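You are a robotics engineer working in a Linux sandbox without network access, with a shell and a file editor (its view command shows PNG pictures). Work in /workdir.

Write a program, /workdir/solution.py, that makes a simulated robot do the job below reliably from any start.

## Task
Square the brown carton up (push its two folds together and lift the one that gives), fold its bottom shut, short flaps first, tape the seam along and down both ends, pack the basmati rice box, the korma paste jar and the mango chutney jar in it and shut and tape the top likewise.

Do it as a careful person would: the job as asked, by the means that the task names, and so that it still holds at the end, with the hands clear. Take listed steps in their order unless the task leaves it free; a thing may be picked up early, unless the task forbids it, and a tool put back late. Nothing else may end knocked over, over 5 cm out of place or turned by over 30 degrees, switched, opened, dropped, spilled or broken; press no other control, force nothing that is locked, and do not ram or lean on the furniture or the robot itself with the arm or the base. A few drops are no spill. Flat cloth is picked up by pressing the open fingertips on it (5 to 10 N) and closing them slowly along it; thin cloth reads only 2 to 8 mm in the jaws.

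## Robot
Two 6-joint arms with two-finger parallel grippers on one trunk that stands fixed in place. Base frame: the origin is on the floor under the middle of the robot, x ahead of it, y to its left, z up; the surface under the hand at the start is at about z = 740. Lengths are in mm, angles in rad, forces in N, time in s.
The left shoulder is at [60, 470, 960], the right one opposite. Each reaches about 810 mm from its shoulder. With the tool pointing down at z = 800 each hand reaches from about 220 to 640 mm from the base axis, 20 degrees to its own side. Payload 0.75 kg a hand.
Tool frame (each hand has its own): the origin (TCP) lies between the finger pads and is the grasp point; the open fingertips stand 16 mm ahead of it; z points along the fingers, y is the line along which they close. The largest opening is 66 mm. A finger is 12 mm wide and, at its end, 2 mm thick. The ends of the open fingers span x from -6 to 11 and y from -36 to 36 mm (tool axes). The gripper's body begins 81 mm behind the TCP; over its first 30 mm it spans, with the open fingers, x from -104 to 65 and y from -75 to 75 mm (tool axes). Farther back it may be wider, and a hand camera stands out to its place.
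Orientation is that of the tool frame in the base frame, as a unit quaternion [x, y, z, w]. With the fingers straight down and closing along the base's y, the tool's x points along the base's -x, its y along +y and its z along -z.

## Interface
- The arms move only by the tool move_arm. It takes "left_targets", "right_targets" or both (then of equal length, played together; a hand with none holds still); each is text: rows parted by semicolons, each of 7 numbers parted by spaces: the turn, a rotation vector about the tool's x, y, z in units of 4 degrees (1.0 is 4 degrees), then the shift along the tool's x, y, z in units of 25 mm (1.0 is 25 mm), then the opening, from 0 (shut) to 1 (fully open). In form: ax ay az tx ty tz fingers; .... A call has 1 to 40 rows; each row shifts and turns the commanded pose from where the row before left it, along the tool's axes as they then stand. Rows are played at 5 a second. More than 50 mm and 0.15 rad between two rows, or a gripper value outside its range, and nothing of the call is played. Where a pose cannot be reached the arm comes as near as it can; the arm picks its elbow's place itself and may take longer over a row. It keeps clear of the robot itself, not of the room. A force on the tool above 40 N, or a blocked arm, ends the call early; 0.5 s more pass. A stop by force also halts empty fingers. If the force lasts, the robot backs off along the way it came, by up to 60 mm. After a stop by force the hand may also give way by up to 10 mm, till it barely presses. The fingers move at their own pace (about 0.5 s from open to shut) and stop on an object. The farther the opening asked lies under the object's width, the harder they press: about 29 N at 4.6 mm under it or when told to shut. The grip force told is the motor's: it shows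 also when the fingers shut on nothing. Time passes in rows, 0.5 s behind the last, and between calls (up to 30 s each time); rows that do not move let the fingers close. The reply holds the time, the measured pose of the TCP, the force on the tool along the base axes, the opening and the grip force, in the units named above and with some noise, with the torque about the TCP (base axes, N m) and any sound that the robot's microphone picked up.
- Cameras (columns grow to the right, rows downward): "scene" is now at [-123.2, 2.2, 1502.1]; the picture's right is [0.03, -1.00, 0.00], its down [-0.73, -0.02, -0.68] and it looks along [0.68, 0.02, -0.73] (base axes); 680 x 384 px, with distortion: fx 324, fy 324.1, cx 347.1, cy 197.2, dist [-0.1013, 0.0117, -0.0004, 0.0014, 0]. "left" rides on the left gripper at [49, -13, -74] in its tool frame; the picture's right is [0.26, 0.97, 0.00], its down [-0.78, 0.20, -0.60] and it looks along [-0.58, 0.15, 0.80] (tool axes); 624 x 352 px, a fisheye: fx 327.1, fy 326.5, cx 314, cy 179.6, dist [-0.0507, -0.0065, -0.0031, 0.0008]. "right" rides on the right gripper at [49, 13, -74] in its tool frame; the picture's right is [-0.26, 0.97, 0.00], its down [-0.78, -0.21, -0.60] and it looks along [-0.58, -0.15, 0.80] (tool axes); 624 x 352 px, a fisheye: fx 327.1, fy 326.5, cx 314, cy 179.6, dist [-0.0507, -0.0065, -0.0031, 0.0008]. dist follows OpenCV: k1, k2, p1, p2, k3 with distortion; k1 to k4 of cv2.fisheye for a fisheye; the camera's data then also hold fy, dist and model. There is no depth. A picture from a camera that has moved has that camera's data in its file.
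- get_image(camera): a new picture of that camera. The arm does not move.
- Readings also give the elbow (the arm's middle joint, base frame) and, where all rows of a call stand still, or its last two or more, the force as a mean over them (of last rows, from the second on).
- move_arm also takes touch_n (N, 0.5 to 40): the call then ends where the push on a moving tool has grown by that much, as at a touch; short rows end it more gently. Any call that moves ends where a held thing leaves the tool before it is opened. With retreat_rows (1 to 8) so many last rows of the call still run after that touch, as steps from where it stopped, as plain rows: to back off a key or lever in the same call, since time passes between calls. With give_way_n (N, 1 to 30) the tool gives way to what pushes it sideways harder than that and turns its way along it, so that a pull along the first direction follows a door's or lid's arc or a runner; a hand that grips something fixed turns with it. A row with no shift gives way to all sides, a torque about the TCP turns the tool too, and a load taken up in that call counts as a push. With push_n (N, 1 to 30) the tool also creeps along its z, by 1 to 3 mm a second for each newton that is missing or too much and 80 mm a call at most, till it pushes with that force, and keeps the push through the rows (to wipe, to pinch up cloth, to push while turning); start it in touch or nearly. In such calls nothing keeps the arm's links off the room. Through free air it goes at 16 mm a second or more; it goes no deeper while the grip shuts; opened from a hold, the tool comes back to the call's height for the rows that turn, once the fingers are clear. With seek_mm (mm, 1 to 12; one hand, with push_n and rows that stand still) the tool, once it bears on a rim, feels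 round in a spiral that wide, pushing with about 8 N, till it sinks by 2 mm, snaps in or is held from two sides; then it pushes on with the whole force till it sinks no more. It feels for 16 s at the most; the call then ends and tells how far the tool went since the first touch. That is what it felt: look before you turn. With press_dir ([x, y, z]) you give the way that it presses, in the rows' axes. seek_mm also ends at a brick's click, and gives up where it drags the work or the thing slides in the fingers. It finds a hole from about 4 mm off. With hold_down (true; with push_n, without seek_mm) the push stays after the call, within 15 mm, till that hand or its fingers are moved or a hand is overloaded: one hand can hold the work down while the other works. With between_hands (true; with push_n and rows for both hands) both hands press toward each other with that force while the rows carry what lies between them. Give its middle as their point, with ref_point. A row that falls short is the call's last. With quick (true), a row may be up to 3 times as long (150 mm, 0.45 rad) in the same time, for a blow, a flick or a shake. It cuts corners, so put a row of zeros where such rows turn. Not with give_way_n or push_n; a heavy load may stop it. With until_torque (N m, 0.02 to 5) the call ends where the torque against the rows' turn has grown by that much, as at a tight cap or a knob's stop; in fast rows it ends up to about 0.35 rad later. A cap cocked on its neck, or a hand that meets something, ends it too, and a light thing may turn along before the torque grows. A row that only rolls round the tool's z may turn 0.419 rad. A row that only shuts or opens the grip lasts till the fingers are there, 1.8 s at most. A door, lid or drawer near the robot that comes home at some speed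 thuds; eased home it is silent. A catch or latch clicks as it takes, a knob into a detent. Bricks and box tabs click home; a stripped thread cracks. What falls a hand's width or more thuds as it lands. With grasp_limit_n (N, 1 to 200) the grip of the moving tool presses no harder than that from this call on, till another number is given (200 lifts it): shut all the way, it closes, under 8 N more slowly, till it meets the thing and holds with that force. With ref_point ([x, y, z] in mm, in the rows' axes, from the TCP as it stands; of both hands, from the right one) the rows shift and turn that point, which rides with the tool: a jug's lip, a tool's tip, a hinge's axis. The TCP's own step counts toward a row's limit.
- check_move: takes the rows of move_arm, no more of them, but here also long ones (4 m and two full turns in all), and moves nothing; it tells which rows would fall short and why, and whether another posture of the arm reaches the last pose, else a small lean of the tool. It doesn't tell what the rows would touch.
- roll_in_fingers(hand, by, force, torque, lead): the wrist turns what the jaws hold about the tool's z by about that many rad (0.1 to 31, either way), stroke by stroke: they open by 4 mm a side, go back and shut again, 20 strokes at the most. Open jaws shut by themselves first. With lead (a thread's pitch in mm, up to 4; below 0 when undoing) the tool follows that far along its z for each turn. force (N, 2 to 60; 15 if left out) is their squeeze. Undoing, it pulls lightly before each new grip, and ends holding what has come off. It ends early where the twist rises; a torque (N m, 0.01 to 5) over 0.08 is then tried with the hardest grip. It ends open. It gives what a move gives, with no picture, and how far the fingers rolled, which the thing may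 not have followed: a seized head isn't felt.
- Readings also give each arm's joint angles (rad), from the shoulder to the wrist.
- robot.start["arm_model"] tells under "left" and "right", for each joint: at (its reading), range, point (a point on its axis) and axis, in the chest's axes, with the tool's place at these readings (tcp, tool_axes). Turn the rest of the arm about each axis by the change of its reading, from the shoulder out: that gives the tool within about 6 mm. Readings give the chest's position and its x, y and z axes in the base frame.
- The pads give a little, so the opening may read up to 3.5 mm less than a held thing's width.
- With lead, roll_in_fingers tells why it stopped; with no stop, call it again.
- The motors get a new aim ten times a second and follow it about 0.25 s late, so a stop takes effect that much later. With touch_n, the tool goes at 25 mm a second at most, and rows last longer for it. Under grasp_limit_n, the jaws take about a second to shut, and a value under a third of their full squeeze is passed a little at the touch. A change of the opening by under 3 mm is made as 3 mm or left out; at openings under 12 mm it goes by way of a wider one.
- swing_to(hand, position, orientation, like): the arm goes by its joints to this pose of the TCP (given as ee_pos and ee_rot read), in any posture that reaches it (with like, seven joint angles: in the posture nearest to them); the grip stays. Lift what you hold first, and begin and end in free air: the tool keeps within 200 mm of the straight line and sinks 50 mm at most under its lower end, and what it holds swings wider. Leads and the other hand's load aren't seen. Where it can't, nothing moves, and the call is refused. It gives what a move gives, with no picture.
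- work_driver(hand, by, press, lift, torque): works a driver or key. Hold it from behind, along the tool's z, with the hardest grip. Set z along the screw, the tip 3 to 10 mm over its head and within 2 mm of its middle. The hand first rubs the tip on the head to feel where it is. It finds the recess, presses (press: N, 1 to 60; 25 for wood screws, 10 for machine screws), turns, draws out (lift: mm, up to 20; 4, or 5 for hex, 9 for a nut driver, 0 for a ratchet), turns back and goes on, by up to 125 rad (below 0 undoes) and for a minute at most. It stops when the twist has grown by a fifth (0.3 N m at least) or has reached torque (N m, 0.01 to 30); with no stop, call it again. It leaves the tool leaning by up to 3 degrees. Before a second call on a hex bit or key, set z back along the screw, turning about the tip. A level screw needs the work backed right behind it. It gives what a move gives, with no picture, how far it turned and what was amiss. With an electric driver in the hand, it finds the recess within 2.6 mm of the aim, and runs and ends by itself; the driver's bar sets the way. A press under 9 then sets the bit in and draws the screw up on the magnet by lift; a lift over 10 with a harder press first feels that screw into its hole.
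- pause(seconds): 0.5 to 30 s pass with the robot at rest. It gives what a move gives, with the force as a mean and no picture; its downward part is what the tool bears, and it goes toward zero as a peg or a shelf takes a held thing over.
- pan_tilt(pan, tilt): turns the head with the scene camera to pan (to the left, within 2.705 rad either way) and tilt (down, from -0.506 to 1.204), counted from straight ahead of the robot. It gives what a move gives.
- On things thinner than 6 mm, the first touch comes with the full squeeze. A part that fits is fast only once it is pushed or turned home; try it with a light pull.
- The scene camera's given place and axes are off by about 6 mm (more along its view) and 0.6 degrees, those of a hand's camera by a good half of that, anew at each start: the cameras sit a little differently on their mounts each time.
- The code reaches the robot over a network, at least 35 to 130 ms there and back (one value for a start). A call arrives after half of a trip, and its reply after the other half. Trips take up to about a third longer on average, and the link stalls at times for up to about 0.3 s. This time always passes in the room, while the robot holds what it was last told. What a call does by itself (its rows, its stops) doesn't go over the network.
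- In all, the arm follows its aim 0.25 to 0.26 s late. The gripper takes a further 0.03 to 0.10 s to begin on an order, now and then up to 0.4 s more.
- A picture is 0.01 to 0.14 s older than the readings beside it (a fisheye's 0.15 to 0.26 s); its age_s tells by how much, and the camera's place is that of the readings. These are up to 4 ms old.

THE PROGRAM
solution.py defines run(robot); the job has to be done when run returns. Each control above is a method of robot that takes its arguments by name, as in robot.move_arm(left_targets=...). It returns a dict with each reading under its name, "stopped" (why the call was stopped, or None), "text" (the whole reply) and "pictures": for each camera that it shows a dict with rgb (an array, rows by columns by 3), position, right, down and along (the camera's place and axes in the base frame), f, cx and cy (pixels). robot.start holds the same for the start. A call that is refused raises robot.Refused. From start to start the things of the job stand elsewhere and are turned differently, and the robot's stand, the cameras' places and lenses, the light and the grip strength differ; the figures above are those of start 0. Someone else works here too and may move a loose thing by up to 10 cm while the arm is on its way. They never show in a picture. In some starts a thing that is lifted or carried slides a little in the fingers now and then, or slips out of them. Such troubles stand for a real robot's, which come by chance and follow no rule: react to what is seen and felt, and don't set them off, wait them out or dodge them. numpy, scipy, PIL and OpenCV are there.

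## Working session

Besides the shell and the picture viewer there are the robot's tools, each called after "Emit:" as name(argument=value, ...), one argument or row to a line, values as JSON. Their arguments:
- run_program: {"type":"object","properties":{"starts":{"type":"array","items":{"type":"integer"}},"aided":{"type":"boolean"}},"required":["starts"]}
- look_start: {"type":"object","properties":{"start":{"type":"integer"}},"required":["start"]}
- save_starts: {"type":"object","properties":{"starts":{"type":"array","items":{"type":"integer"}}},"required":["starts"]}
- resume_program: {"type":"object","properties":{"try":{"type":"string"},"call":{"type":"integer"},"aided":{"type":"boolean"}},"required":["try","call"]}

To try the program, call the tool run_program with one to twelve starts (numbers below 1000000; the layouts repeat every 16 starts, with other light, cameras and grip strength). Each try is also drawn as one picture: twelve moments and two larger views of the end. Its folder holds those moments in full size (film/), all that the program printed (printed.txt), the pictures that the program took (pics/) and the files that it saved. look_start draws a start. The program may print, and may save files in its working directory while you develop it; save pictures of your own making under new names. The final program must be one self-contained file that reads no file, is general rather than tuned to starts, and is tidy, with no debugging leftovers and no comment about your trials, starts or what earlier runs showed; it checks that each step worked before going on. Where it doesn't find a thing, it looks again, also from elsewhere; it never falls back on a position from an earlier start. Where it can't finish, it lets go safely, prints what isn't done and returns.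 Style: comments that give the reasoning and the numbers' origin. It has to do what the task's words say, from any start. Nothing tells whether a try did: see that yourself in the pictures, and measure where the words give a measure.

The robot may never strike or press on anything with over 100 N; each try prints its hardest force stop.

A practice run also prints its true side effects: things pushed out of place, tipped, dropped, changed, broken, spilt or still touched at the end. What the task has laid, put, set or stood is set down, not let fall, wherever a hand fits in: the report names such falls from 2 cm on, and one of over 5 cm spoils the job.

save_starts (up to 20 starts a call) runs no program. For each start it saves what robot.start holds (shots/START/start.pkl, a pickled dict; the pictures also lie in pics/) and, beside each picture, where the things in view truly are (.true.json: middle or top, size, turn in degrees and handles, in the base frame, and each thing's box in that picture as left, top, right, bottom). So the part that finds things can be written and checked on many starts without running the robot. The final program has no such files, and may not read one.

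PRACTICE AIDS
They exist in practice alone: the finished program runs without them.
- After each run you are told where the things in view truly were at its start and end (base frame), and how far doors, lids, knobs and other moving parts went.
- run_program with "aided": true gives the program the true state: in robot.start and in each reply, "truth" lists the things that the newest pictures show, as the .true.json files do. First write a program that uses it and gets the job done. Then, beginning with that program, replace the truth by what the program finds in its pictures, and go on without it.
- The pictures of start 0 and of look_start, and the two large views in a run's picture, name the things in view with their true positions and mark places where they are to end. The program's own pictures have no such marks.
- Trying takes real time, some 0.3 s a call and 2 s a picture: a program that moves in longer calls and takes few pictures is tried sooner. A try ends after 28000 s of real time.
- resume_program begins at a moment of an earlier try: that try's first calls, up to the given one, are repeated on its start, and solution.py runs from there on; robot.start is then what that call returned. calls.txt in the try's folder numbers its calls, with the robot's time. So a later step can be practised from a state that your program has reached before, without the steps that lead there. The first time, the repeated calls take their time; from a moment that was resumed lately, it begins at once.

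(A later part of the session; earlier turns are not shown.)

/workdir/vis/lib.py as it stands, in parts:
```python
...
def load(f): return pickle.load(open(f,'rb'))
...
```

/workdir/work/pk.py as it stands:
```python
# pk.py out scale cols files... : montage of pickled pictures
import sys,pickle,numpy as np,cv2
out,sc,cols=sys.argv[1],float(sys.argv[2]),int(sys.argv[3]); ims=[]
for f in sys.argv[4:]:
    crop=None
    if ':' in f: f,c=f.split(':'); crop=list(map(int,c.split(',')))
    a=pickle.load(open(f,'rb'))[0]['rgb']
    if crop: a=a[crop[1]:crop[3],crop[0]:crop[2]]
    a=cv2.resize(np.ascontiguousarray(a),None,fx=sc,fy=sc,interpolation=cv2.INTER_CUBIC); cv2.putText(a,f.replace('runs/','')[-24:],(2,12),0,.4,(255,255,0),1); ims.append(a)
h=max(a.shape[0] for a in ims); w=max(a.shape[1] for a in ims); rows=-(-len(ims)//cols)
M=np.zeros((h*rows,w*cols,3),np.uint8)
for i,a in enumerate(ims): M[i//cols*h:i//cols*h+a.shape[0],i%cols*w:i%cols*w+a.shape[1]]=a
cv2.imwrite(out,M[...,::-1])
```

```bash
cd /workdir && ./tl 119_start35 | tail -16; ./tl 120_start33; grep -E "^ *\[[0-9]+\] l" runs/120_start33/log.txt | tail -9 | cut -c1-170;  tail -5 runs/120_start33/log.txt | cut -c1-250
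```

```text
 [184] e[-2 0 -1] F[-4 -5 -8] w22.1 | est [105 -7 16] true [114 6 21]
 [186] e[-1 -2 3] F[0 -12 -8] w22.1 | est [118 -7 19] true [133 12 30]
 [188] e[0 -1 2] F[4 -16 -4] w22.1 | est [128 -4 17] true [150 11 24]
 [190] e[2 -2 2] F[6 -16 -4] w22.1 | est [142 3 -4] true [167 18 1]
 [192] roller 0.0s: [152.9 34.8 17.9] at [163.3 22.8 923.3] true [166.6 17.8 920. ]
 [193] e[-1 0 -12] F[-5 17 -7] w22.1 | est [139 1 -15] true [143 -2 -19]
 [195] e[-15 3 -8] F[-9 17 -7] w23.2 | est [122 1 -14] true [136 -2 -31]
 [197] e[-22 4 -7] F[-9 17 -6] w23.2 | est [121 0 -14] true [136 0 -31] RIP
 [199] e[-20 2 7] F[-5 6 -1] w23.2 | est [120 2 -21] true [135 2 -38]
 [201] e[-21 2 11] F[-5 3 0] w23.2 | est [119 1 -40] true [135 2 -57] RIP
 [203] e[1 -3 6] F[4 -12 -3] w23.2 | est [127 3 -30] true [141 2 -46]
 >>[205] heard: snap
 [205] e[-4 3 -13] F[-1 8 -6] w23.2 | est [239 2 30] true [263 -1 19]
 [209] e[1 4 -11] F[2 7 0] w23.1 | est [63 -148 68] true [81 -153 55]
 [231] tape_on 0.1s: (np.float64(1.0), 68, 0)
!! END [231] GiveUp('patience') :: count:1943
== 22 tape @506 t=1042 real 883
 [529] gun_under_hand 0.3s: [448.9 -493.8] 12 err [10.9 11.2] 2
 [534] e[-4 -3 -13] F[-12 -1 -5] w21.9 | est [-172 -69 8] true [-175 -63 6]
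 [536] e[-5 -2 -16] F[-13 -4 -5] w21.9 | est [-170 -9 -19] true [-173 -6 -21]
 [538] roller 0.0s: [181.9 39.1 20.2] at [-170. -1. 820.8] true [-173.3 -5.6 825.7]
 [539] e[-2 0 -11] F[2 -1 0] w21.9 | est [-149 3 -34] true [-153 2 -28]
 [541] e[9 -19 -25] F[17 -1 -8] w22.0 | est [-127 -3 -49] true [-133 -7 -48] RIP
 [543] e[6 -19 -31] F[6 -2 -11] w22.2 | est [-123 -5 -37] true [-133 -11 -41]
 [545] e[8 -20 -29] F[7 -2 -12] w22.3 | est [-122 -4 -11] true [-133 -8 -15] RIP RIP
 [547] e[1 -1 -26] F[11 4 -6] w22.0 | est [-99 4 13] true [-106 0 14]
 [549] e[4 -5 -36] F[5 3 -15] w22.0 | est [-100 -3 11] true [-104 -7 13]
 [551] e[6 -3 -32] F[11 5 2] w21.9 | est [-99 6 8] true [-102 1 11]
 [553] roller 0.0s: [177.5 44.1 18.2] at [-94.8 4.6 860. ] true [-102.5 0.6 858.1]
 [554] e[7 -6 -6] F[10 5 0] w21.9 | est [-49 1 -2] true [-56 -5 -4]
 [556] e[29 -18 7] F[16 2 3] w24.7 | est [-26 7 -9] true [-60 -3 -17]
 >>[566] stopped in row 7 (left hand): the force on the tool passed its limit at 40 N (the readings are from after the stop); the commanded pose is no
!! END [567] GiveUp('patience') :: count:1943
  [521] l [258  -5 929] e[-3  6 -7] F[-3  8  0] w66.0 | (336,-52) 59 t0 btf=52 ftf=48 ltf=87 lw=90 rtf=87
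  [522] l [261 -12 928] e[-2  5 -8] F[-3 11 -2] w66.0 | (336,-52) 59 t0 btf=52 ftf=48 ltf=87 lw=90 rtf=87
  [524] l [255 -26 864] e[-9 -9 10] F[-3 -2 17] w65.5 | (337,-46) 57 t0 btf=61 ftf=82 lw=90
  [525] l [255 -27 865] e[ -9 -10  12] F[-3  0 18] w53.9 | (338,-46) 56 t0 btf=62 ftf=48 ltf=88 lw=90 rtf=88
  [558] l [248 -13 869] e[-16   4 -30] F[ -1  -2 -13] w51.6 | est [-13   8  -5] true [-47  -2 -13]
  [560] l [304  24 894] e[-25 -11   1] F[-16   8   9] w64.4 | est [13  4 -5] true [ -9  -1 -13]
  [562] l [323  28 896] e[-30 -17   2] F[-18   8   9] w63.9 | est [10  5 -5] true [-10   2 -12]
  [564] l [326  30 897] e[-33 -21   4] F[-12   0  10] w64.6 | est [10  5 -5] true [-10   2 -12]
  [566] l [331  24 889] e[-28 -27  43] F[0 2 2] w65.5 | est [ 2  6 -5] true [-15   1 -11]
    >>[566] stopped in row 7 (left hand): the force on the tool passed its limit at 40 N (the readings are from after the stop); the commanded pose is now the measured one
  [566] l [331  24 889] e[-28 -27  43] F[0 2 2] w65.5 | est [ 2  6 -5] true [-15   1 -11]
         est [ 2  6 -5] true [-15   1 -11]
tape: stopped in row 7 (left hand): the force on the tool passed its limit at 40 N (the readings are from after the stop); the commanded pose is now the measured one
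!! END [567] GiveUp('patience') :: count:1943
```

View /workdir/runs/120_start33/film.png

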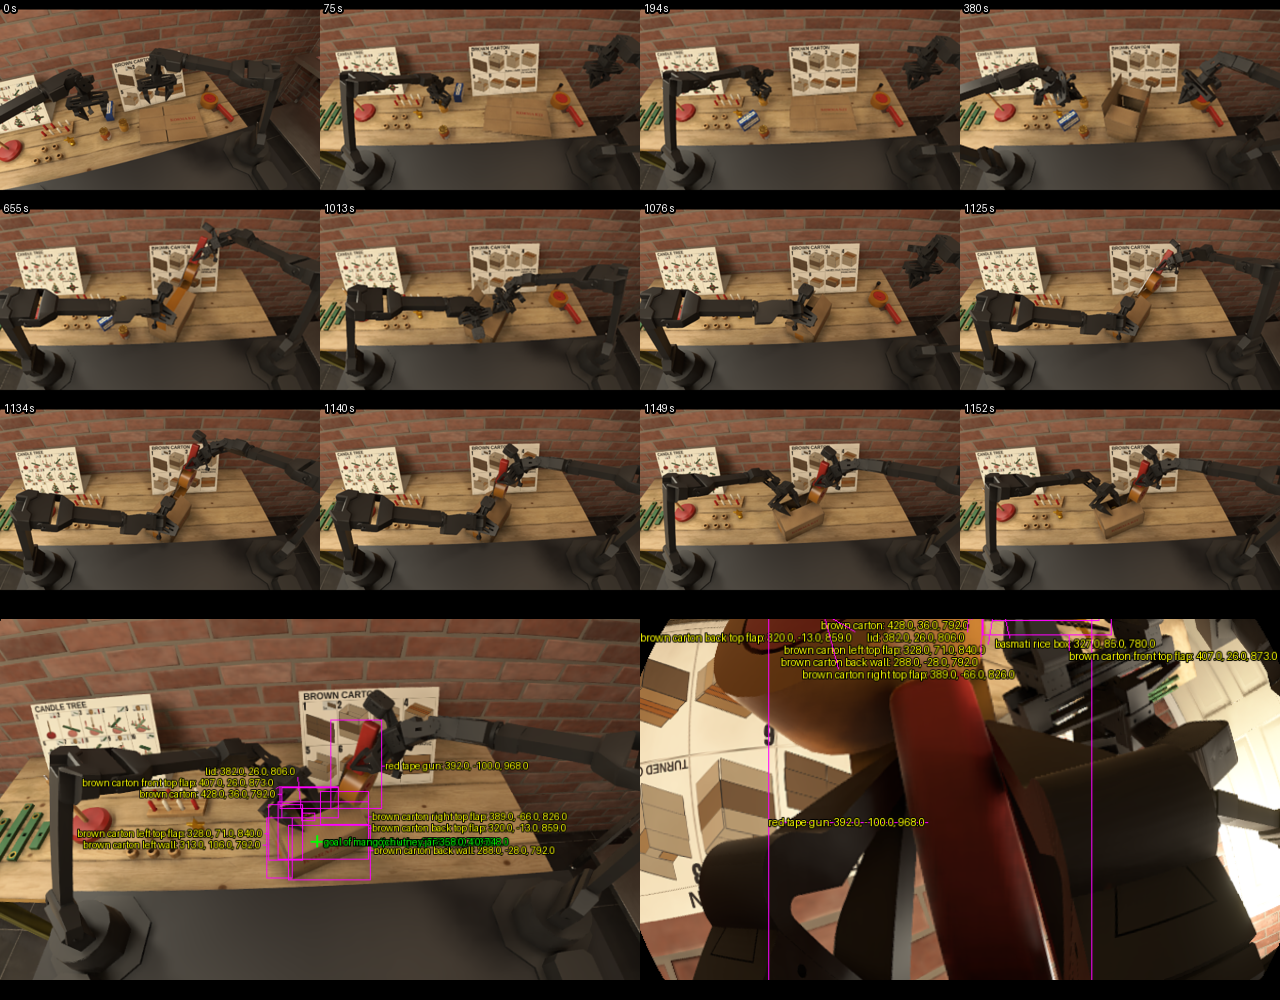

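```bash
cd /workdir && cat src/d4_eyes.py src/d3_carton.py; ./tl 119_start35 | head -18
```

```text
class Eyes:
    """Takes the pictures and finds the things of the job in them."""

    def __init__(self, arms):
        self.arms, self.mend = arms, np.eye(3)

    def view(self, camera="scene", scale=1):
        picture = self.arms.call("get_image", camera=camera)["pictures"][camera]
        return View(picture, self.mend if camera == "scene" else np.eye(3), scale)

    def calibrate(self):
        """The head's camera is off by some 15 mm at the table. Fingertips shown to it, 120 mm up, take that out."""
        arms, shown = self.arms, []
        arms.call("pan_tilt", pan=-0.04, tilt=0.88)
        for tips in (((340, 70, 870), (340, -190, 870)), ((430, 190, 860), (450, -400, 860))):
            poses = {h: fingers_at(h, vec(*tip), SIDE[h] * Y, 20, SIDE[h] * 90) for h, tip in zip(HANDS, tips)}
            arms.swing({h: pose.shifted(60 * Z) for h, pose in poses.items()})
            arms.glide(poses, rest=2)
            view = self.view()
            shown += [(view, arms.measured(hand)) for hand in HANDS]
        for hand in HANDS:
            arms.put_at(hand, HOME[hand])
        empty = self.view()
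        pairs = [pair for pair in (fingertip_in(view, empty, pose) for view, pose in shown) if pair]
        if pairs:
            self.mend = camera_mend(empty, pairs)

    def find(self, what, hand, detect, least, view=None):
        """Tries the head's camera, then the hand's own from four places, its picture shrunk to the head's scale."""
        score, found = detect(view or self.view())
        if score >= least:
            return found
        for x, y in ((300, 470), (420, 330), (300, 240), (360, 60)):
            self.arms.swing({hand: within_reach(hand, Pose(vec(x, y * SIDE[hand], 1060), DOWN, 1))})
            score, found = detect(self.view(hand, 0.5))
            if score >= least:
                self.arms.put_at(hand, HOME[hand])
                return found
        raise Setback(f"the {what} is nowhere to be seen")

    def carton(self, expected, before, lost):
        """The carton after a step, which may have left it as before; with lost, it may be anywhere near."""
        ranges = {k: (int(min(pair)) - 16, min(int(max(pair)) + 16, 108 if k % 4 < 2 else 92))
                  for k, pair in enumerate(zip(expected.flaps, before.flaps)) if np.ptp(pair) > 15}

        def detect(view):
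            edges, reach = Edges(view), (170, 44) if lost else (110, 16)
            score, carton = located(edges, expected, *reach)
            if before is not expected:
                other_score, other = located(edges, before, *reach)
                if other_score > 1.1 * score:
                    score, carton = other_score, other
            return score, fit_flaps(edges, carton, dict(reversed(ranges.items())))

        # The score is in mm of edge, each worth about 0.3: even the shut carton has more than 350.
        return self.find("carton", "right", detect, 270)

    def carton_by_hands(self, guess, mm=0):
        """The carton while the hands hide part of it."""
        return located(Edges(self.view()), guess, mm, 12)[1]

    def goods(self, names):
        view = self.view()
        return {name: self.find(name, "left", rice_in if name == RICE else lambda v: jar_in(v, name), 0.5, view)
                for name in names}

    def good_under_hand(self, name, good):
        score, seen = top_in(self.view("left"), name, good)
        if score < (0.55 if name == RICE else 0.8):
            raise Setback(f"the {name} is not under the hand")
        return seen

    def room(self, name, good):
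        return room_in(self.view(), name, good)

    def gun(self):
        return self.find("tape gun", "right", gun_in, 0.5)

    def gun_under_hand(self, gun):
        score, seen = handle_in(self.view("right"), gun)
        if score < 0.7:
            raise Setback("the tape gun is not under the hand")
        return seen

    def roller(self, guess, normal, origin=None):
        """The roller in the right tool's axes. It lies in a plane through the origin, or else through the guess."""
        view, hand = self.view(), self.arms.measured("right")
        lying, expected = hand.axes @ turn(Y, -GUN_LEAN), hand.p + hand.axes @ guess
        plane = expected if origin is None else origin, normal
        score, seen = roller_in(view, lying[:, (1, 0, 2)] * (-1, 1, -1), view.onto(expected, *plane))
        return hand.axes.T @ (view.onto(seen if score > 0.55 else expected, *plane) - hand.p)

    def tape_on(self, carton):
        """The share of the seam under tape, and its lengths down both ends; the right hand looks behind the carton."""
        view = self.view()
        behind = Pose(carton.frame.at(-205, -15, HINGE[carton.stance] + 60), turn(Z, carton.frame.psi + 90) @ DOWN, 1)
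        self.arms.swing({"right": within_reach("right", behind)})
        far = tape_down(self.view("right"), carton, -1)
        self.arms.put_at("right", HOME["right"])
        return tape_along(view, carton), tape_down(view, carton, 1), far


def panels(carton):
    """Corners of the four walls and the eight flaps, in the carton's frame as (u, w, z). Each starts with its hinge."""
    to_back, to_top, height = {LYING: (Z, Y, CARD + HALF_SHORT * sin(carton.shear)),
                               BOTTOM_UP: (Y, -Z, FLAP + HALF_WALL), ON_SIDE: (-Z, -Y, HALF_SHORT + CARD),
                               UPRIGHT: (-Y, Z, HALF_WALL + CARD / 2)}[carton.stance]
    across = to_back * sin(carton.shear) - X * cos(carton.shear)
    to_left = X * sin(carton.shear) + to_back * cos(carton.shear)
    middle = (TABLE + height) * Z - (carton.stance == LYING) * HALF_SHORT * cos(carton.shear) * X
    sides = [(s * HALF_LONG * X, s * to_left, HALF_SHORT * across, HALF_WALL - SHORT_DROP) for s in (1, -1)]
    sides += [(s * HALF_SHORT * across, s * to_back, HALF_LONG * X, HALF_WALL) for s in (-1, 1)]

    def panel(start, half, length):
        return [start - half, start + half, start + half + length, start - half + length]

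    walls = [panel(middle + at + CARD * out - HALF_WALL * to_top, half + CARD * unit(half) * sin(carton.shear),
                   2 * HALF_WALL * to_top) for at, out, half, _ in sides]
    flaps = [panel(middle + at + CARD * (1 - abs(sin(angle)) / 2) * out + end * hinge * to_top, half,
                   FLAP * (end * to_top * cos(angle) - out * sin(angle)))
             for (at, out, half, hinge), end, angle in zip(sides * 2, [-1] * 4 + [1] * 4, carton.flaps)]
    return np.array(walls + flaps)


def outline(carton, eye, step=12):
    """Points on the carton's edges that the eye sees, in its frame, with their tangents and weights."""
    quads = panels(carton)
    lines = [(wall[i], wall[(i + 1) % 4], 1) for wall in quads[:2] for i in (1, 3)]
    for k, (flap, angle) in enumerate(zip(quads[4:], carton.flaps)):
        # A crease that is hardly bent hardly shows, and tape hides the edges of a shut long flap.
        lines.append((*quads[k % 4].reshape(2, 2, 3)[k // 4], np.clip(abs(angle) / 25, 0.1, 1)))
        if k % 4 < 2 or angle < 88:
            lines += [(flap[i], flap[(i + 1) % 4], 1) for i in (1, 2, 3)]
    rows = []
    for a, b, weight in lines:
        count = round(norm(b - a) / step)
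        t = (np.arange(count)[:, None] + 0.5) / count
        rows.append(np.hstack([a + t * (b - a), np.tile([*unit(b - a), weight], (count, 1))]))
    rows = np.vstack(rows)
    # A point is hidden if its line of sight passes through a panel, which is tested in the panel's own axes.
    own = np.stack([quads[:, 1] - quads[:, 0], quads[:, 3] - quads[:, 0]], 1)
    sizes = np.linalg.norm(own, axis=-1)
    own = own / sizes[..., None]
    own = np.concatenate([own, np.cross(own[:, :1], own[:, 1:])], 1)
    start = np.einsum("kij,nkj->nki", own, rows[:, None, :3] - quads[:, 0])
    sight = carton.frame.local(eye) - rows[:, :3]
    sight = np.einsum("kij,nj->nki", own, sight / np.linalg.norm(sight, axis=1, keepdims=True))
    way = -start[..., 2] / (sight[..., 2] + 1e-9)
    hit = (start + way[..., None] * sight)[..., :2]
    rows = rows[~((way > 4) & (hit > 2).all(-1) & (hit < sizes - 2).all(-1)).any(1)]
    return rows[:, :3], rows[:, 3:6], rows[:, 6]


def match(edges, carton, places, field, step=12):
    """How well the carton fits the picture at each of some places."""
    points, tangents, weights = outline(carton, edges.view.eye, step)
    return edges.support(placed(points, places), turned(tangents, places), field) @ weights * step


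def around(frame, mm, degrees, counts):
    return lattice((*frame.c[:2], frame.psi, 0), (mm, mm, degrees, 0), (counts[0], *counts, 0))


def refined(edges, carton, shears):
    """The best fit near a rough one, by ever finer grids; gives its score, too."""
    for mm, field in ((10, edges.coarse), (5, edges.fine), (2.5, edges.fine), (1.2, edges.fine)):
        options = []
        for shear in {np.clip(carton.shear + mm * k, *shears) for k in (-0.4, -0.2, 0, 0.2, 0.4)}:
            places = around(carton.frame, mm, 0.35 * mm, (2, 2))
            scores = match(edges, carton._replace(shear=shear), places, field)
            options.append((scores.max(), shear, places[scores.argmax()]))
        score, shear, (x, y, psi, _) = max(options, key=lambda option: option[0])
        carton = carton._replace(frame=Frame((x, y), psi), shear=shear)
    return score, carton


def fit_flaps(edges, carton, ranges):
    """Turns each flap within its range to where the picture fits best; a flap that doesn't show stays as expected."""
    place = around(carton.frame, 0, 0, (0, 0))
    for k, (least, most) in ranges.items():
        angles = np.arange(least, most + 1, 4)
        options = [carton._replace(flaps=(*carton.flaps[:k], angle, *carton.flaps[k + 1:])) for angle in angles]
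        scores = [match(edges, option, place, edges.fine, 8)[0] for option in options]
        carton = options[np.argmax(scores - np.minimum(abs(angles - carton.flaps[k]) / 2, 20))]
    return carton


def search(edges, guess, mm, degrees, shears):
    """The best fit within so many mm and degrees of the guess, its shear within a range; gives its score, too."""
    places = around(guess.frame, mm, degrees, (int(np.ceil(mm / 9)), int(np.ceil(degrees / 4))))
    found = []
    for shear in np.linspace(*shears, 1 + int(np.ptp(shears) / 5)):
        scores = match(edges, guess._replace(shear=shear), places, edges.coarse, 20)
        found += [(scores[i], shear, places[i]) for i in np.argsort(-scores)[:20]]
    starts = []
    for _, shear, (x, y, psi, _) in sorted(found, key=lambda option: -option[0]):
        frame = Frame((x, y), psi)
        if len(starts) < 4 and not any(frame.near(other.frame, 15, 6) and abs(shear - other.shear) < 8 for other in starts):
            starts.append(guess._replace(frame=frame, shear=shear))
    return max((refined(edges, start, shears) for start in starts), key=lambda option: option[0])


def located(edges, guess, mm, degrees):
    """The carton near the guess, or within so many mm and degrees of it if it clearly fits better there."""
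    if max(guess.flaps[:2]) > 50:
        shears = 90, 90
    elif guess.shear < 5:
        shears = 2, 2
    else:
        shears = max(2, guess.shear - 20), guess.shear + 20
    score, carton = search(edges, guess, 27, 8, shears)
    if mm:
        _, far = search(edges, guess, mm, degrees, shears if degrees > 30 else (carton.shear,) * 2)
        far_score, far = refined(edges, far, shears)
        if far_score > 1.1 * score + 15:
            return far_score, far
    return score, carton


def tape_down(view, carton, end):
    """How far the tape runs down an end wall (1: left, -1: right), as a strip more vivid than the card beside it."""
    w, depth = np.meshgrid(np.arange(-60, 61, 2), np.arange(14, 70, 2))
    wall = carton.frame.at(end * (HALF_LONG + CARD), w[..., None], HINGE[carton.stance] - depth[..., None])
    vivid = view.sample(tints(view), wall).sum(-1)
    taped = (vivid > np.percentile(vivid, 30, axis=1, keepdims=True) + 0.13).sum(1) >= 15
    return 12 + 2 * int(np.cumprod(taped).sum()) if taped[0] else 0


def tape_along(view, carton):
    """The share of the seam that has tape on both its sides."""
    u, w = np.meshgrid(np.linspace(-100, 100, 41), (-4, 4), indexing="ij")
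    seam = carton.frame.at(u[..., None], w[..., None], HINGE[carton.stance] + 2)
    return (view.sample(coloured(tints(view), ORANGE), seam).min(-1) > 0.4).mean()
== 7 tape @119 t=224 real 4
 [140] gun_under_hand 0.3s: [478.2 -478.8] 7 err [24.2 -7.8] -3
 [146] e[1 -4 -15] F[-14 -1 -7] w21.9 | est [-176 -67 6] true [-181 -78 -6]
 [148] e[-2 -3 -16] F[-14 -4 -6] w21.9 | est [-173 -8 -19] true [-175 -18 -31]
 [150] roller 0.0s: [180.9 39.7 1.6] at [-172.6 -19. 894.5] true [-174.9 -18. 888.5]
 [151] e[-1 -1 -12] F[0 0 0] w21.9 | est [-147 3 -35] true [-149 0 -44]
 [153] e[9 -15 -28] F[18 2 -5] w21.9 | est [-121 -3 -51] true [-124 -6 -63]
 [155] e[12 -20 -28] F[19 0 -6] w22.0 | est [-119 -4 -52] true [-124 -7 -66]
 [157] e[8 -15 -33] F[6 -2 -10] w22.6 | est [-113 -3 -26] true [-123 -6 -45]
 [159] e[11 -16 -34] F[6 -2 -11] w22.6 | est [-112 -1 -7] true [-124 -3 -28]
 [161] e[6 -6 -32] F[4 0 -9] w22.6 | est [-106 0 10] true [-121 2 -2]
 [163] e[6 0 -33] F[4 2 -9] w21.9 | est [-94 4 21] true [-99 7 21]
 [165] e[6 -1 -29] F[13 7 4] w21.9 | est [-96 8 16] true [-100 9 16] RIP
 [167] roller 0.0s: [181.6 29.4 5.4] at [-106. 11.4 932. ] true [-100.3 9.1 934.6]
 [168] e[6 0 6] F[10 7 4] w21.8 | est [-44 5 12] true [-38 2 16] RIP RIP
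 [170] e[5 -1 3] F[9 6 7] w22.2 | est [16 4 7] true [27 -4 15] RIP RIP
 [179] roller 0.0s: [175.8 34.9 -1. ] at [21.4 -3.1 932. ] true [31.8 -4.6 935.2]
 [180] e[6 -1 4] F[8 6 7] w22.6 | est [59 2 10] true [72 1 15] RIP
```

```bash
cd /workdir && cat src/d1_camera.py; grep -n "^def \|^class " src/d2_things.py
```

```text
# ------------------------------------------------------------------------------------------------
# Pictures
# ------------------------------------------------------------------------------------------------

class View:
    """A picture with its camera's geometry. mend is a small turn of the camera, found by calibration."""

    def __init__(self, picture, mend=np.eye(3), scale=1):
        self.rgb = cv2.resize(np.float32(picture["rgb"]), None, fx=scale, fy=scale, interpolation=cv2.INTER_AREA)
        self.eye = vec(*picture["position"])
        a, _, b = np.linalg.svd(np.column_stack([picture["right"], picture["down"], picture["along"]]))
        self.axes = a @ b @ mend
        self.focal = scale * vec(picture["f"], picture["fy"])
        self.middle = scale * (vec(picture["cx"], picture["cy"]) + 0.5) - 0.5
        self.dist, self.fisheye = vec(*picture["dist"]), picture["model"] == "fisheye"

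    def pixels(self, points):
        x, y, z = np.moveaxis((points - self.eye) @ self.axes, -1, 0)
        k = self.dist
        if self.fisheye:
            r = np.hypot(x, y) + 1e-9
            t = np.arctan2(r, z)
            scale = t * np.polyval([*k[::-1], 1], t * t) / r
            return np.stack([x * scale, y * scale], -1) * self.focal + self.middle
        x, y = x / z, y / z
        r2 = x * x + y * y
        scale = 1 + r2 * (k[0] + r2 * (k[1] + r2 * k[4]))
        return np.stack([x * scale + 2 * k[2] * x * y + k[3] * (r2 + 2 * x * x),
                         y * scale + k[2] * (r2 + 2 * y * y) + 2 * k[3] * x * y], -1) * self.focal + self.middle

    def rays(self, pixels):
        matrix = np.vstack([np.column_stack([np.diag(self.focal), self.middle]), Z])
        undistort = cv2.fisheye.undistortPoints if self.fisheye else cv2.undistortPoints
        flat = undistort(np.asarray(pixels, float).reshape(-1, 1, 2), matrix, self.dist).reshape(np.shape(pixels))
        return np.concatenate([flat, np.ones_like(flat[..., :1])], -1) @ self.axes.T

    def onto(self, points, origin, normal):
        """The points, moved along their lines of sight into a plane."""
        rays = points - self.eye
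        return self.eye + rays * ((origin - self.eye) @ normal / (rays @ normal))[..., None]

    def sample(self, image, points):
        """An image of the picture's size, read off where the points appear; 0 outside it."""
        return read_off(image, self.pixels(points))


def read_off(image, pixels):
    flat = np.float32(pixels).reshape(-1, 2)
    rows = np.pad(flat, ((0, -len(flat) % 1024), (0, 0))).reshape(-1, 1024, 2)
    values = cv2.remap(np.float32(image), rows, None, cv2.INTER_LINEAR).reshape(-1, *image.shape[2:])
    return values[:len(flat)].reshape(*pixels.shape[:-1], *image.shape[2:])


def fingertip_in(view, empty, pose):
    """The pixel of a shut hand's fingertips, and where the readings put it; None if it can't be made out.

    The fingers are a dark wedge that the picture without hands doesn't have.
    """
    tip = pose.p + TIP * pose.axes[:, 2]
    ahead = unit(view.pixels(tip) - view.pixels(pose.p))
    expected = max(view.pixels(tip + np.outer((-6, 6), pose.axes[:, 0])), key=ahead.dot)
    offsets = np.stack(np.meshgrid(*[np.arange(-22, 22, 0.5)] * 2), -1)
    now, before = (read_off(v.rgb, expected + offsets).max(-1) for v in (view, empty))
    dark = ndimage.binary_opening((now < 0.55 * before) & (now < 0.45 * np.percentile(before, 80)), np.ones((2, 2)))
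    labels, count = ndimage.label(dark)
    if not count:
        return None
    wedge = offsets[labels == np.bincount(labels.ravel())[1:].argmax() + 1]
    end = wedge[wedge @ ahead > (wedge @ ahead).max() - 0.7].mean(0)
    return (expected + end, expected) if len(wedge) > 600 and norm(end) < 15 else None


def camera_mend(view, pairs):
    """The small turn of the camera that brings expected pixels onto the seen ones.

    The hands are truly about 2 pixels from their readings; the camera's axes are off by about 0.6 degrees.
    """
    seen, expected = (view.rays(np.array(pixels)) @ view.axes for pixels in zip(*pairs))

    def misses(spin):
        turned = expected @ Rotation.from_rotvec(spin).as_matrix()
        return np.concatenate([((turned / turned[:, 2:] - seen)[:, :2] * view.focal).ravel() / 2,
                               np.degrees(spin) / (0.7, 0.7, 0.35)])

    return Rotation.from_rotvec(optimize.least_squares(misses, np.zeros(3), loss="soft_l1").x).as_matrix()


def blurred(image, sigma):
    return cv2.GaussianBlur(np.float32(image), (0, 0), sigma)


class Edges:
    """A picture's edges as a field of doubled angles, which tells an edge's direction but not its sign or strength."""

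    def __init__(self, view):
        self.view = view
        red, green, blue = np.moveaxis(np.log(blurred(view.rgb, 0.7) + 10), -1, 0)
        # Card differs from pine more in hue than in brightness, so hue counts more.
        channels = np.dstack([(red + green + blue) / 3, 2 * (red - green), 1.5 * (green - blue)])
        dx, dy = (cv2.Sobel(channels, cv2.CV_32F, *order, scale=1 / 8) for order in ((1, 0), (0, 1)))
        field = np.dstack([(dx * dx - dy * dy).sum(-1), (2 * dx * dy).sum(-1)])
        field /= (dx * dx + dy * dy).sum(-1, keepdims=True) + 0.025 ** 2
        # The robot is dark and grey, and what it hides neither speaks for a fit nor against it.
        robot = ndimage.binary_opening((red - blue < 0.4) & (red < np.percentile(red, 80) - 0.6), np.ones((3, 3)))
        free = np.float32(~ndimage.binary_dilation(robot, iterations=2))[..., None]
        field = (field - blurred(field, 8)) * free
        self.fine, self.coarse = (np.dstack([blurred(field, sigma) * gain, free]) for sigma, gain in ((0.6, 1), (2, 1.8)))

    def support(self, points, tangents, field):
        """For each point of an outline, how well the picture shows an edge there: about 0.5 if so, -0.12 if not."""
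        pixels = self.view.pixels(points)
        x, y = np.moveaxis(self.view.pixels(points + tangents) - pixels, -1, 0)
        a, b, free = np.moveaxis(read_off(field, pixels), -1, 0)
        return (a * (y * y - x * x) - b * 2 * x * y) / (x * x + y * y + 1e-3) - 0.12 * free
14:def tints(view):
21:def coloured(tint, colour):
27:def arc(radius, z, start=0, end=360, count=24, middle=(0, 0)):
33:def patch(us, ws, zs):
37:def turned(points, places):
43:def placed(points, places):
47:def shows(view, image, points, places):
52:def lattice(middle, halves, counts):
57:def climb(score, options, halves, rounds=4):
66:def rim(view, corners):
78:def jar_in(view, name):
101:def rice_in(view):
123:def top_in(view, name, good):
147:def gun_in(view):
168:def handle_in(view, gun):
179:def roller_in(view, axes, roller):
198:def room_in(view, name, good):
```

```bash
cd /workdir && sed -n 37,66p src/d2_things.py; sed -n 1,42p dev/over.py | cut -c1-260; sed -n 75,150p dev/over.py | cut -c1-240
```

```text
def turned(points, places):
    """Points or directions (u, w, z) in the axes of each of some places, which are rows of x, y, psi and rise."""
    c, s, zero = cos(places[:, 2]), sin(places[:, 2]), np.zeros(len(places))
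    return np.float32(points) @ np.float32([[-s, c, zero], [c, s, zero], [zero, zero, zero + 1]]).transpose(2, 0, 1)


def placed(points, places):
    return turned(points, places) + np.float32(places[:, None, (0, 1, 3)])


def shows(view, image, points, places):
    """For each place, the mean of an image over the points."""
    return view.sample(image, placed(points, places)).mean(-1)


def lattice(middle, halves, counts):
    axes = [np.linspace(-half, half, 2 * count + 1) if half else [0] for half, count in zip(halves, counts)]
    return np.stack(np.meshgrid(*axes), -1).reshape(-1, len(halves)) + middle


def climb(score, options, halves, rounds=4):
    """The best of some rows of numbers, made better on ever finer lattices; gives its score, too."""
    for k in range(rounds + 1):
        scores = score(options)
        best = options[scores.argmax()]
        options = lattice(best, np.array(halves) / 2 ** k, [2] * len(best))
    return scores.max(), best


def rim(view, corners):

# ---------------- development overlay ----------------
import os, pickle, sys, traceback, time
np.set_printoptions(precision=1, suppress=True, linewidth=220)
TRUTH = {}; FRESH = set(); N = [0]
def _short(n): return n.replace('brown carton ', '')
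_call = Arms.call
def call(self, control, **k):
    N[0] += 1
    try: r = _call(self, control, **k)
    except Setback:
        N[0] -= 1; raise
    if control in ('get_image', 'move_arm') and r.get('truth'): FRESH.clear()
    for t in r.get('truth', []):
        TRUTH[_short(t['name'])] = t
        if control in ('get_image', 'move_arm'): FRESH.add(_short(t['name']))
    for l in r['text'].split('\n'):
        if not l.startswith(('time', 'left_', 'right_', 'chest', 'head pan', 'taken', 'stops so far', 'left joints allow', 'right joints allow', 'heard: rip')) or 'snap' in l or 'thud' in l: print(f'    >>[{N[0]}]', l[:250])
    if control == 'get_image':
        c = k['camera']; os.makedirs('p', exist_ok=True); p = r['pictures'][c]
        pickle.dump((p, r.get('truth'), {a: v for a, v in self.reply.items() if a not in ('pictures', 'truth')}, dict(NOTE)), open(f'p/{N[0]:03d}{c[0]}.pkl', 'wb'))
    elif VERBOSE[0] and control in ('move_arm', 'swing_to'):
        hs = [h for h in HANDS if h + '_targets' in k or k.get('hand') == h]
        print(f'  [{N[0]}]', *[f'{h[0]} {self.measured(h).p.round().astype(int)} e{(self.measured(h).p - self.aim[h].p).round().astype(int)} F{self.force(h).round().astype(int)} w{self.width(h)} |' for h in hs], (gun_brief(self, r) if JOB[0].gun_rest else brie
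        if VERBOSE[0] > 1:
            if VERBOSE[0] == 2 and 'tape' in LOUD and not (JOB[0].gun_rest and self.measured('right').p[1] > -300): return r
            NOTE.clear(); NOTE['what'] = 'film'; self.call('get_image', camera='scene')
            if JOB[0].gun_rest: print('        ', gun_brief(self, r))
            for c in ('right', 'left')[:VERBOSE[0] - 2]: self.call('get_image', camera=c)
    return r
Arms.call = call
VERBOSE = [0]; NOTE = {}
WALLS = ('left', 'right', 'front', 'back')
def angles(all=False):
    return ' '.join(''.join(w[0] for w in k.split()) + f"={TRUTH[k]['now']:.0f}" for k in sorted(FRESH) if 'now' in TRUTH[k] and 1.5 < abs(TRUTH[k]['now']) and (k == "left wall" or not 88 < TRUTH[k]["now"] < 92) and k not in ('back wall', 'right wall'))
def gun_brief(a, r):
    j = JOB[0]; f = j.carton.frame; top = vec(0, 0, HINGE.get(j.carton.stance, 0) + 2); m = a.measured('right')
    return f'est {(j.roller_at(f) - top).round().astype(int)}' + (f' true {(f.local(true_roller(TRUTH, m.axes)) - top).round().astype(int)}' if 'red tape gun' in FRESH else '') + ' RIP' * r['text'].replace('grip', '').count('rip')
def brief():
    try: c = true_carton(TRUTH, FRESH, JOB[0].carton)
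    except Exception: c = None
    return (f"({c.frame.c[0]:.0f},{c.frame.c[1]:.0f}) {wrap(c.frame.psi):.0f} t{NOTE['tilt']:.0f} " if c else '') + angles()
def after(cls, name, report, what=None):
    old = getattr(cls, name)
    def new(s, *a, **k):
        NOTE.clear(); NOTE.update(what=what or name, args=plain(a)); t = time.process_time()
        r = old(s, *a, **k)
        try: print(f'   [{N[0]}] {name} {time.process_time() - t:.1f}s:', report(r, *a, **k))
        except Exception as x: print(f'   [{N[0]}] {name}: (no report: {x!r})')
        return r
    new.__name__ = name; setattr(cls, name, new)
def plain(o):
    if type(o).__name__ in ('Pose', 'Carton', 'Good'): return {'_t': type(o).__name__, 'a': plain(tuple(o))}
    if isinstance(o, Frame): return {'_t': 'Frame', 'a': (o.c, o.psi)}
    if type(o) in (list, tuple): return type(o)(map(plain, o))
    if type(o) is dict: return {k: plain(v) for k, v in o.items()}
    return o
def r_carton(c, guess, *a):
    t = true_carton(TRUTH, FRESH, guess) if TRUTH else None
    if t is None: return tell(c)
    pickle.dump((t.stance, t.frame.c, t.frame.psi, t.shear, t.flaps, NOTE['tilt'], NOTE['z']), open(f'p/{N[0]:03d}.true', 'wb'))
    d = t.frame.local(c.frame.c)[:2]; dpsi = wrap(c.frame.psi - t.frame.psi); bad = norm(d) > 12 or abs(dpsi) > 4 or abs(c.shear - t.shear) > 8 or c.stance != t.stance
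    return f"{tell(c)} | err {d} {dpsi:.1f} true {t.stance if t.stance != c.stance else ''} sh {t.shear:.0f} {np.round(t.flaps).astype(int)} tilt {NOTE['tilt']:.0f}" + (' EYE-OFF' if bad else '')
def r_good(n, g):
    t = TRUTH.get(TNAME[n]); return f'{n[0]} {g.p} {g.yaw:.0f}' + (f" err {(g.p - t['centre'])[:2]} {wrap(g.yaw - t['yaw'], 180) if n == RICE else 0:.0f} z {t['centre'][2]:.0f} tilt {t.get('tilt')}" if t else '')
def r_gun(g, *a):
    t = true_gun(TRUTH) if 'red tape gun' in TRUTH else None
    return f'{g.c[:2]} {g.psi:.0f}' + (f' err {(g.c - t.c)[:2]} {wrap(g.psi - t.psi):.0f}' if t else '')
def r_roller(r, guess, *a):
    m = JOB[0].arms.measured('right'); G = turn(Y, GUN_LEAN); f = JOB[0].carton.frame
    return f'{G @ r} guess {G @ guess} at {f.local(m.p + m.axes @ r)}' + (f' true {f.local(true_roller(TRUTH, m.axes))}' if 'red tape gun' in FRESH else '')
after(Eyes, 'calibrate', lambda r: np.degrees(Rotation.from_matrix(JOB[0].eyes.mend).as_rotvec()).round(2).tolist(), 'calib')
after(Eyes, 'carton', r_carton); after(Eyes, 'carton_by_hands', r_carton)
after(Eyes, 'goods', lambda r, names: ' | '.join(r_good(n, g) for n, g in r.items()))
after(Eyes, 'good_under_hand', lambda r, n, g: r_good(n, r), 'good'); after(Eyes, 'room', lambda *a: '')
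after(Eyes, 'gun', r_gun); after(Eyes, 'gun_under_hand', r_gun, 'gun hover'); after(Eyes, 'roller', r_roller); after(Eyes, 'tape_on', lambda r, c: r)
_find = Eyes.find
def find(s, what, hand, detect, least, view=None):
    def told(v):
        r = detect(v); print(f'      {what} score {r[0]:.2f}' + (' LOW' if r[0] < least else '')); return r
    return _find(s, what, hand, told, least, view)
Eyes.find = find
import warnings; warnings.simplefilter("ignore")
JOB = []
def save(job):
    os.makedirs('state', exist_ok=True); a = job.arms
    pickle.dump(plain(dict(job={k: v for k, v in vars(job).items() if k not in ('arms', 'eyes')}, aim=a.aim, mend=job.eyes.mend, i=STEP[0], T=TRUTH,
                           reply={k: v for k, v in a.reply.items() if k != 'pictures'})), open(f'state/{N[0]}.pkl', 'wb')); STEP[1] = N[0]
STEP = [0, 0]
class Enough(Exception): pass
_to_do, _count, _back = Job.to_do, Job.count, Job.stand_back
def to_do(s): save(s); print(f'-- @{N[0]}'); return _to_do(s)
def count(s, name):
    if name != 'setback':
        STEP[0] += 1
        if name == STOP or STEP[0] > LAST: raise Enough
        VERBOSE[0] = LOUD.get(name, 1); print(f'== {STEP[0]} {name} @{STEP[1]} t={s.arms.reply["time"]:.0f} real {time.time() - T0:.0f}')
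    elif s.tries[name] >= PATIENCE: raise GiveUp('patience')
    return _count(s, name)
def where(): return ' < '.join(f'{f.name}:{f.lineno}' for f in traceback.extract_tb(sys.exc_info()[2])[::-1] if f.name not in ('new', 'call', 'go_on', 'work', 'run', 'find'))
def stand_back(s):
    print(f'!! [{N[0]}] {sys.exc_info()[1]} :: {where()}')
    NOTE.clear(); NOTE['what'] = 'film'; s.arms.call('get_image', camera='scene'); _back(s)
Job.to_do, Job.count, Job.stand_back = to_do, count, stand_back
def revive(o):
    if isinstance(o, dict): return globals()[o['_t']](*map(revive, o['a'])) if '_t' in o else {k: revive(v) for k, v in o.items()}
    if type(o) in (list, tuple): return type(o)(map(revive, o))
    return o
def run(robot):
    old = sys.stdout; sys.stdout = open('log.txt', 'w', buffering=1)
    job = Job(robot); JOB.append(job)
    try:
        if RESUME:
            st, n = min(((revive(pickle.load(open(f'/workdir/runs/{r}/state/{c}.pkl', 'rb'))), c) for r, c in RESUME), key=lambda x: abs(x[0]['reply']['time'] - robot.start.get('time', 0)))
            vars(job).update(st['job']); job.arms.aim = st['aim']; job.eyes.mend = st['mend']; STEP[0] = st['i']; TRUTH.update(st['T']); N[0] = n; job.arms.reply = st['reply']
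            job.tries = Counter(job.tries); job.tries['setback'] = 0; job.go_on(lost=True)
        else: job.work()
        print('== done @', N[0], f'real {time.time() - T0:.0f}')
```

```bash
cd /workdir && python3 work/pk.py work/a.png 1.2 2 runs/118_start35/p/234r.pkl $(ls runs/119_start35/p/*r.pkl | tail -1); python3 - <<'E'
import pickle,glob
for f in sorted(glob.glob('/workdir/runs/118_start35/p/16[24]s.pkl')):
    r=pickle.load(open(f,'rb'))[2]; print([k for k in r if not k.startswith(('left','right'))], [l for l in r['text'].split('\n') if 'heard' in l], r.get('heard'))
E
```

```text
['stopped', 'text', 'time', 'chest position', 'chest axes', 'head pan, tilt', 'heard'] ['heard: rip'] rip
['stopped', 'text', 'time', 'chest position', 'chest axes', 'head pan, tilt', 'heard'] ['heard: rip'] rip
```

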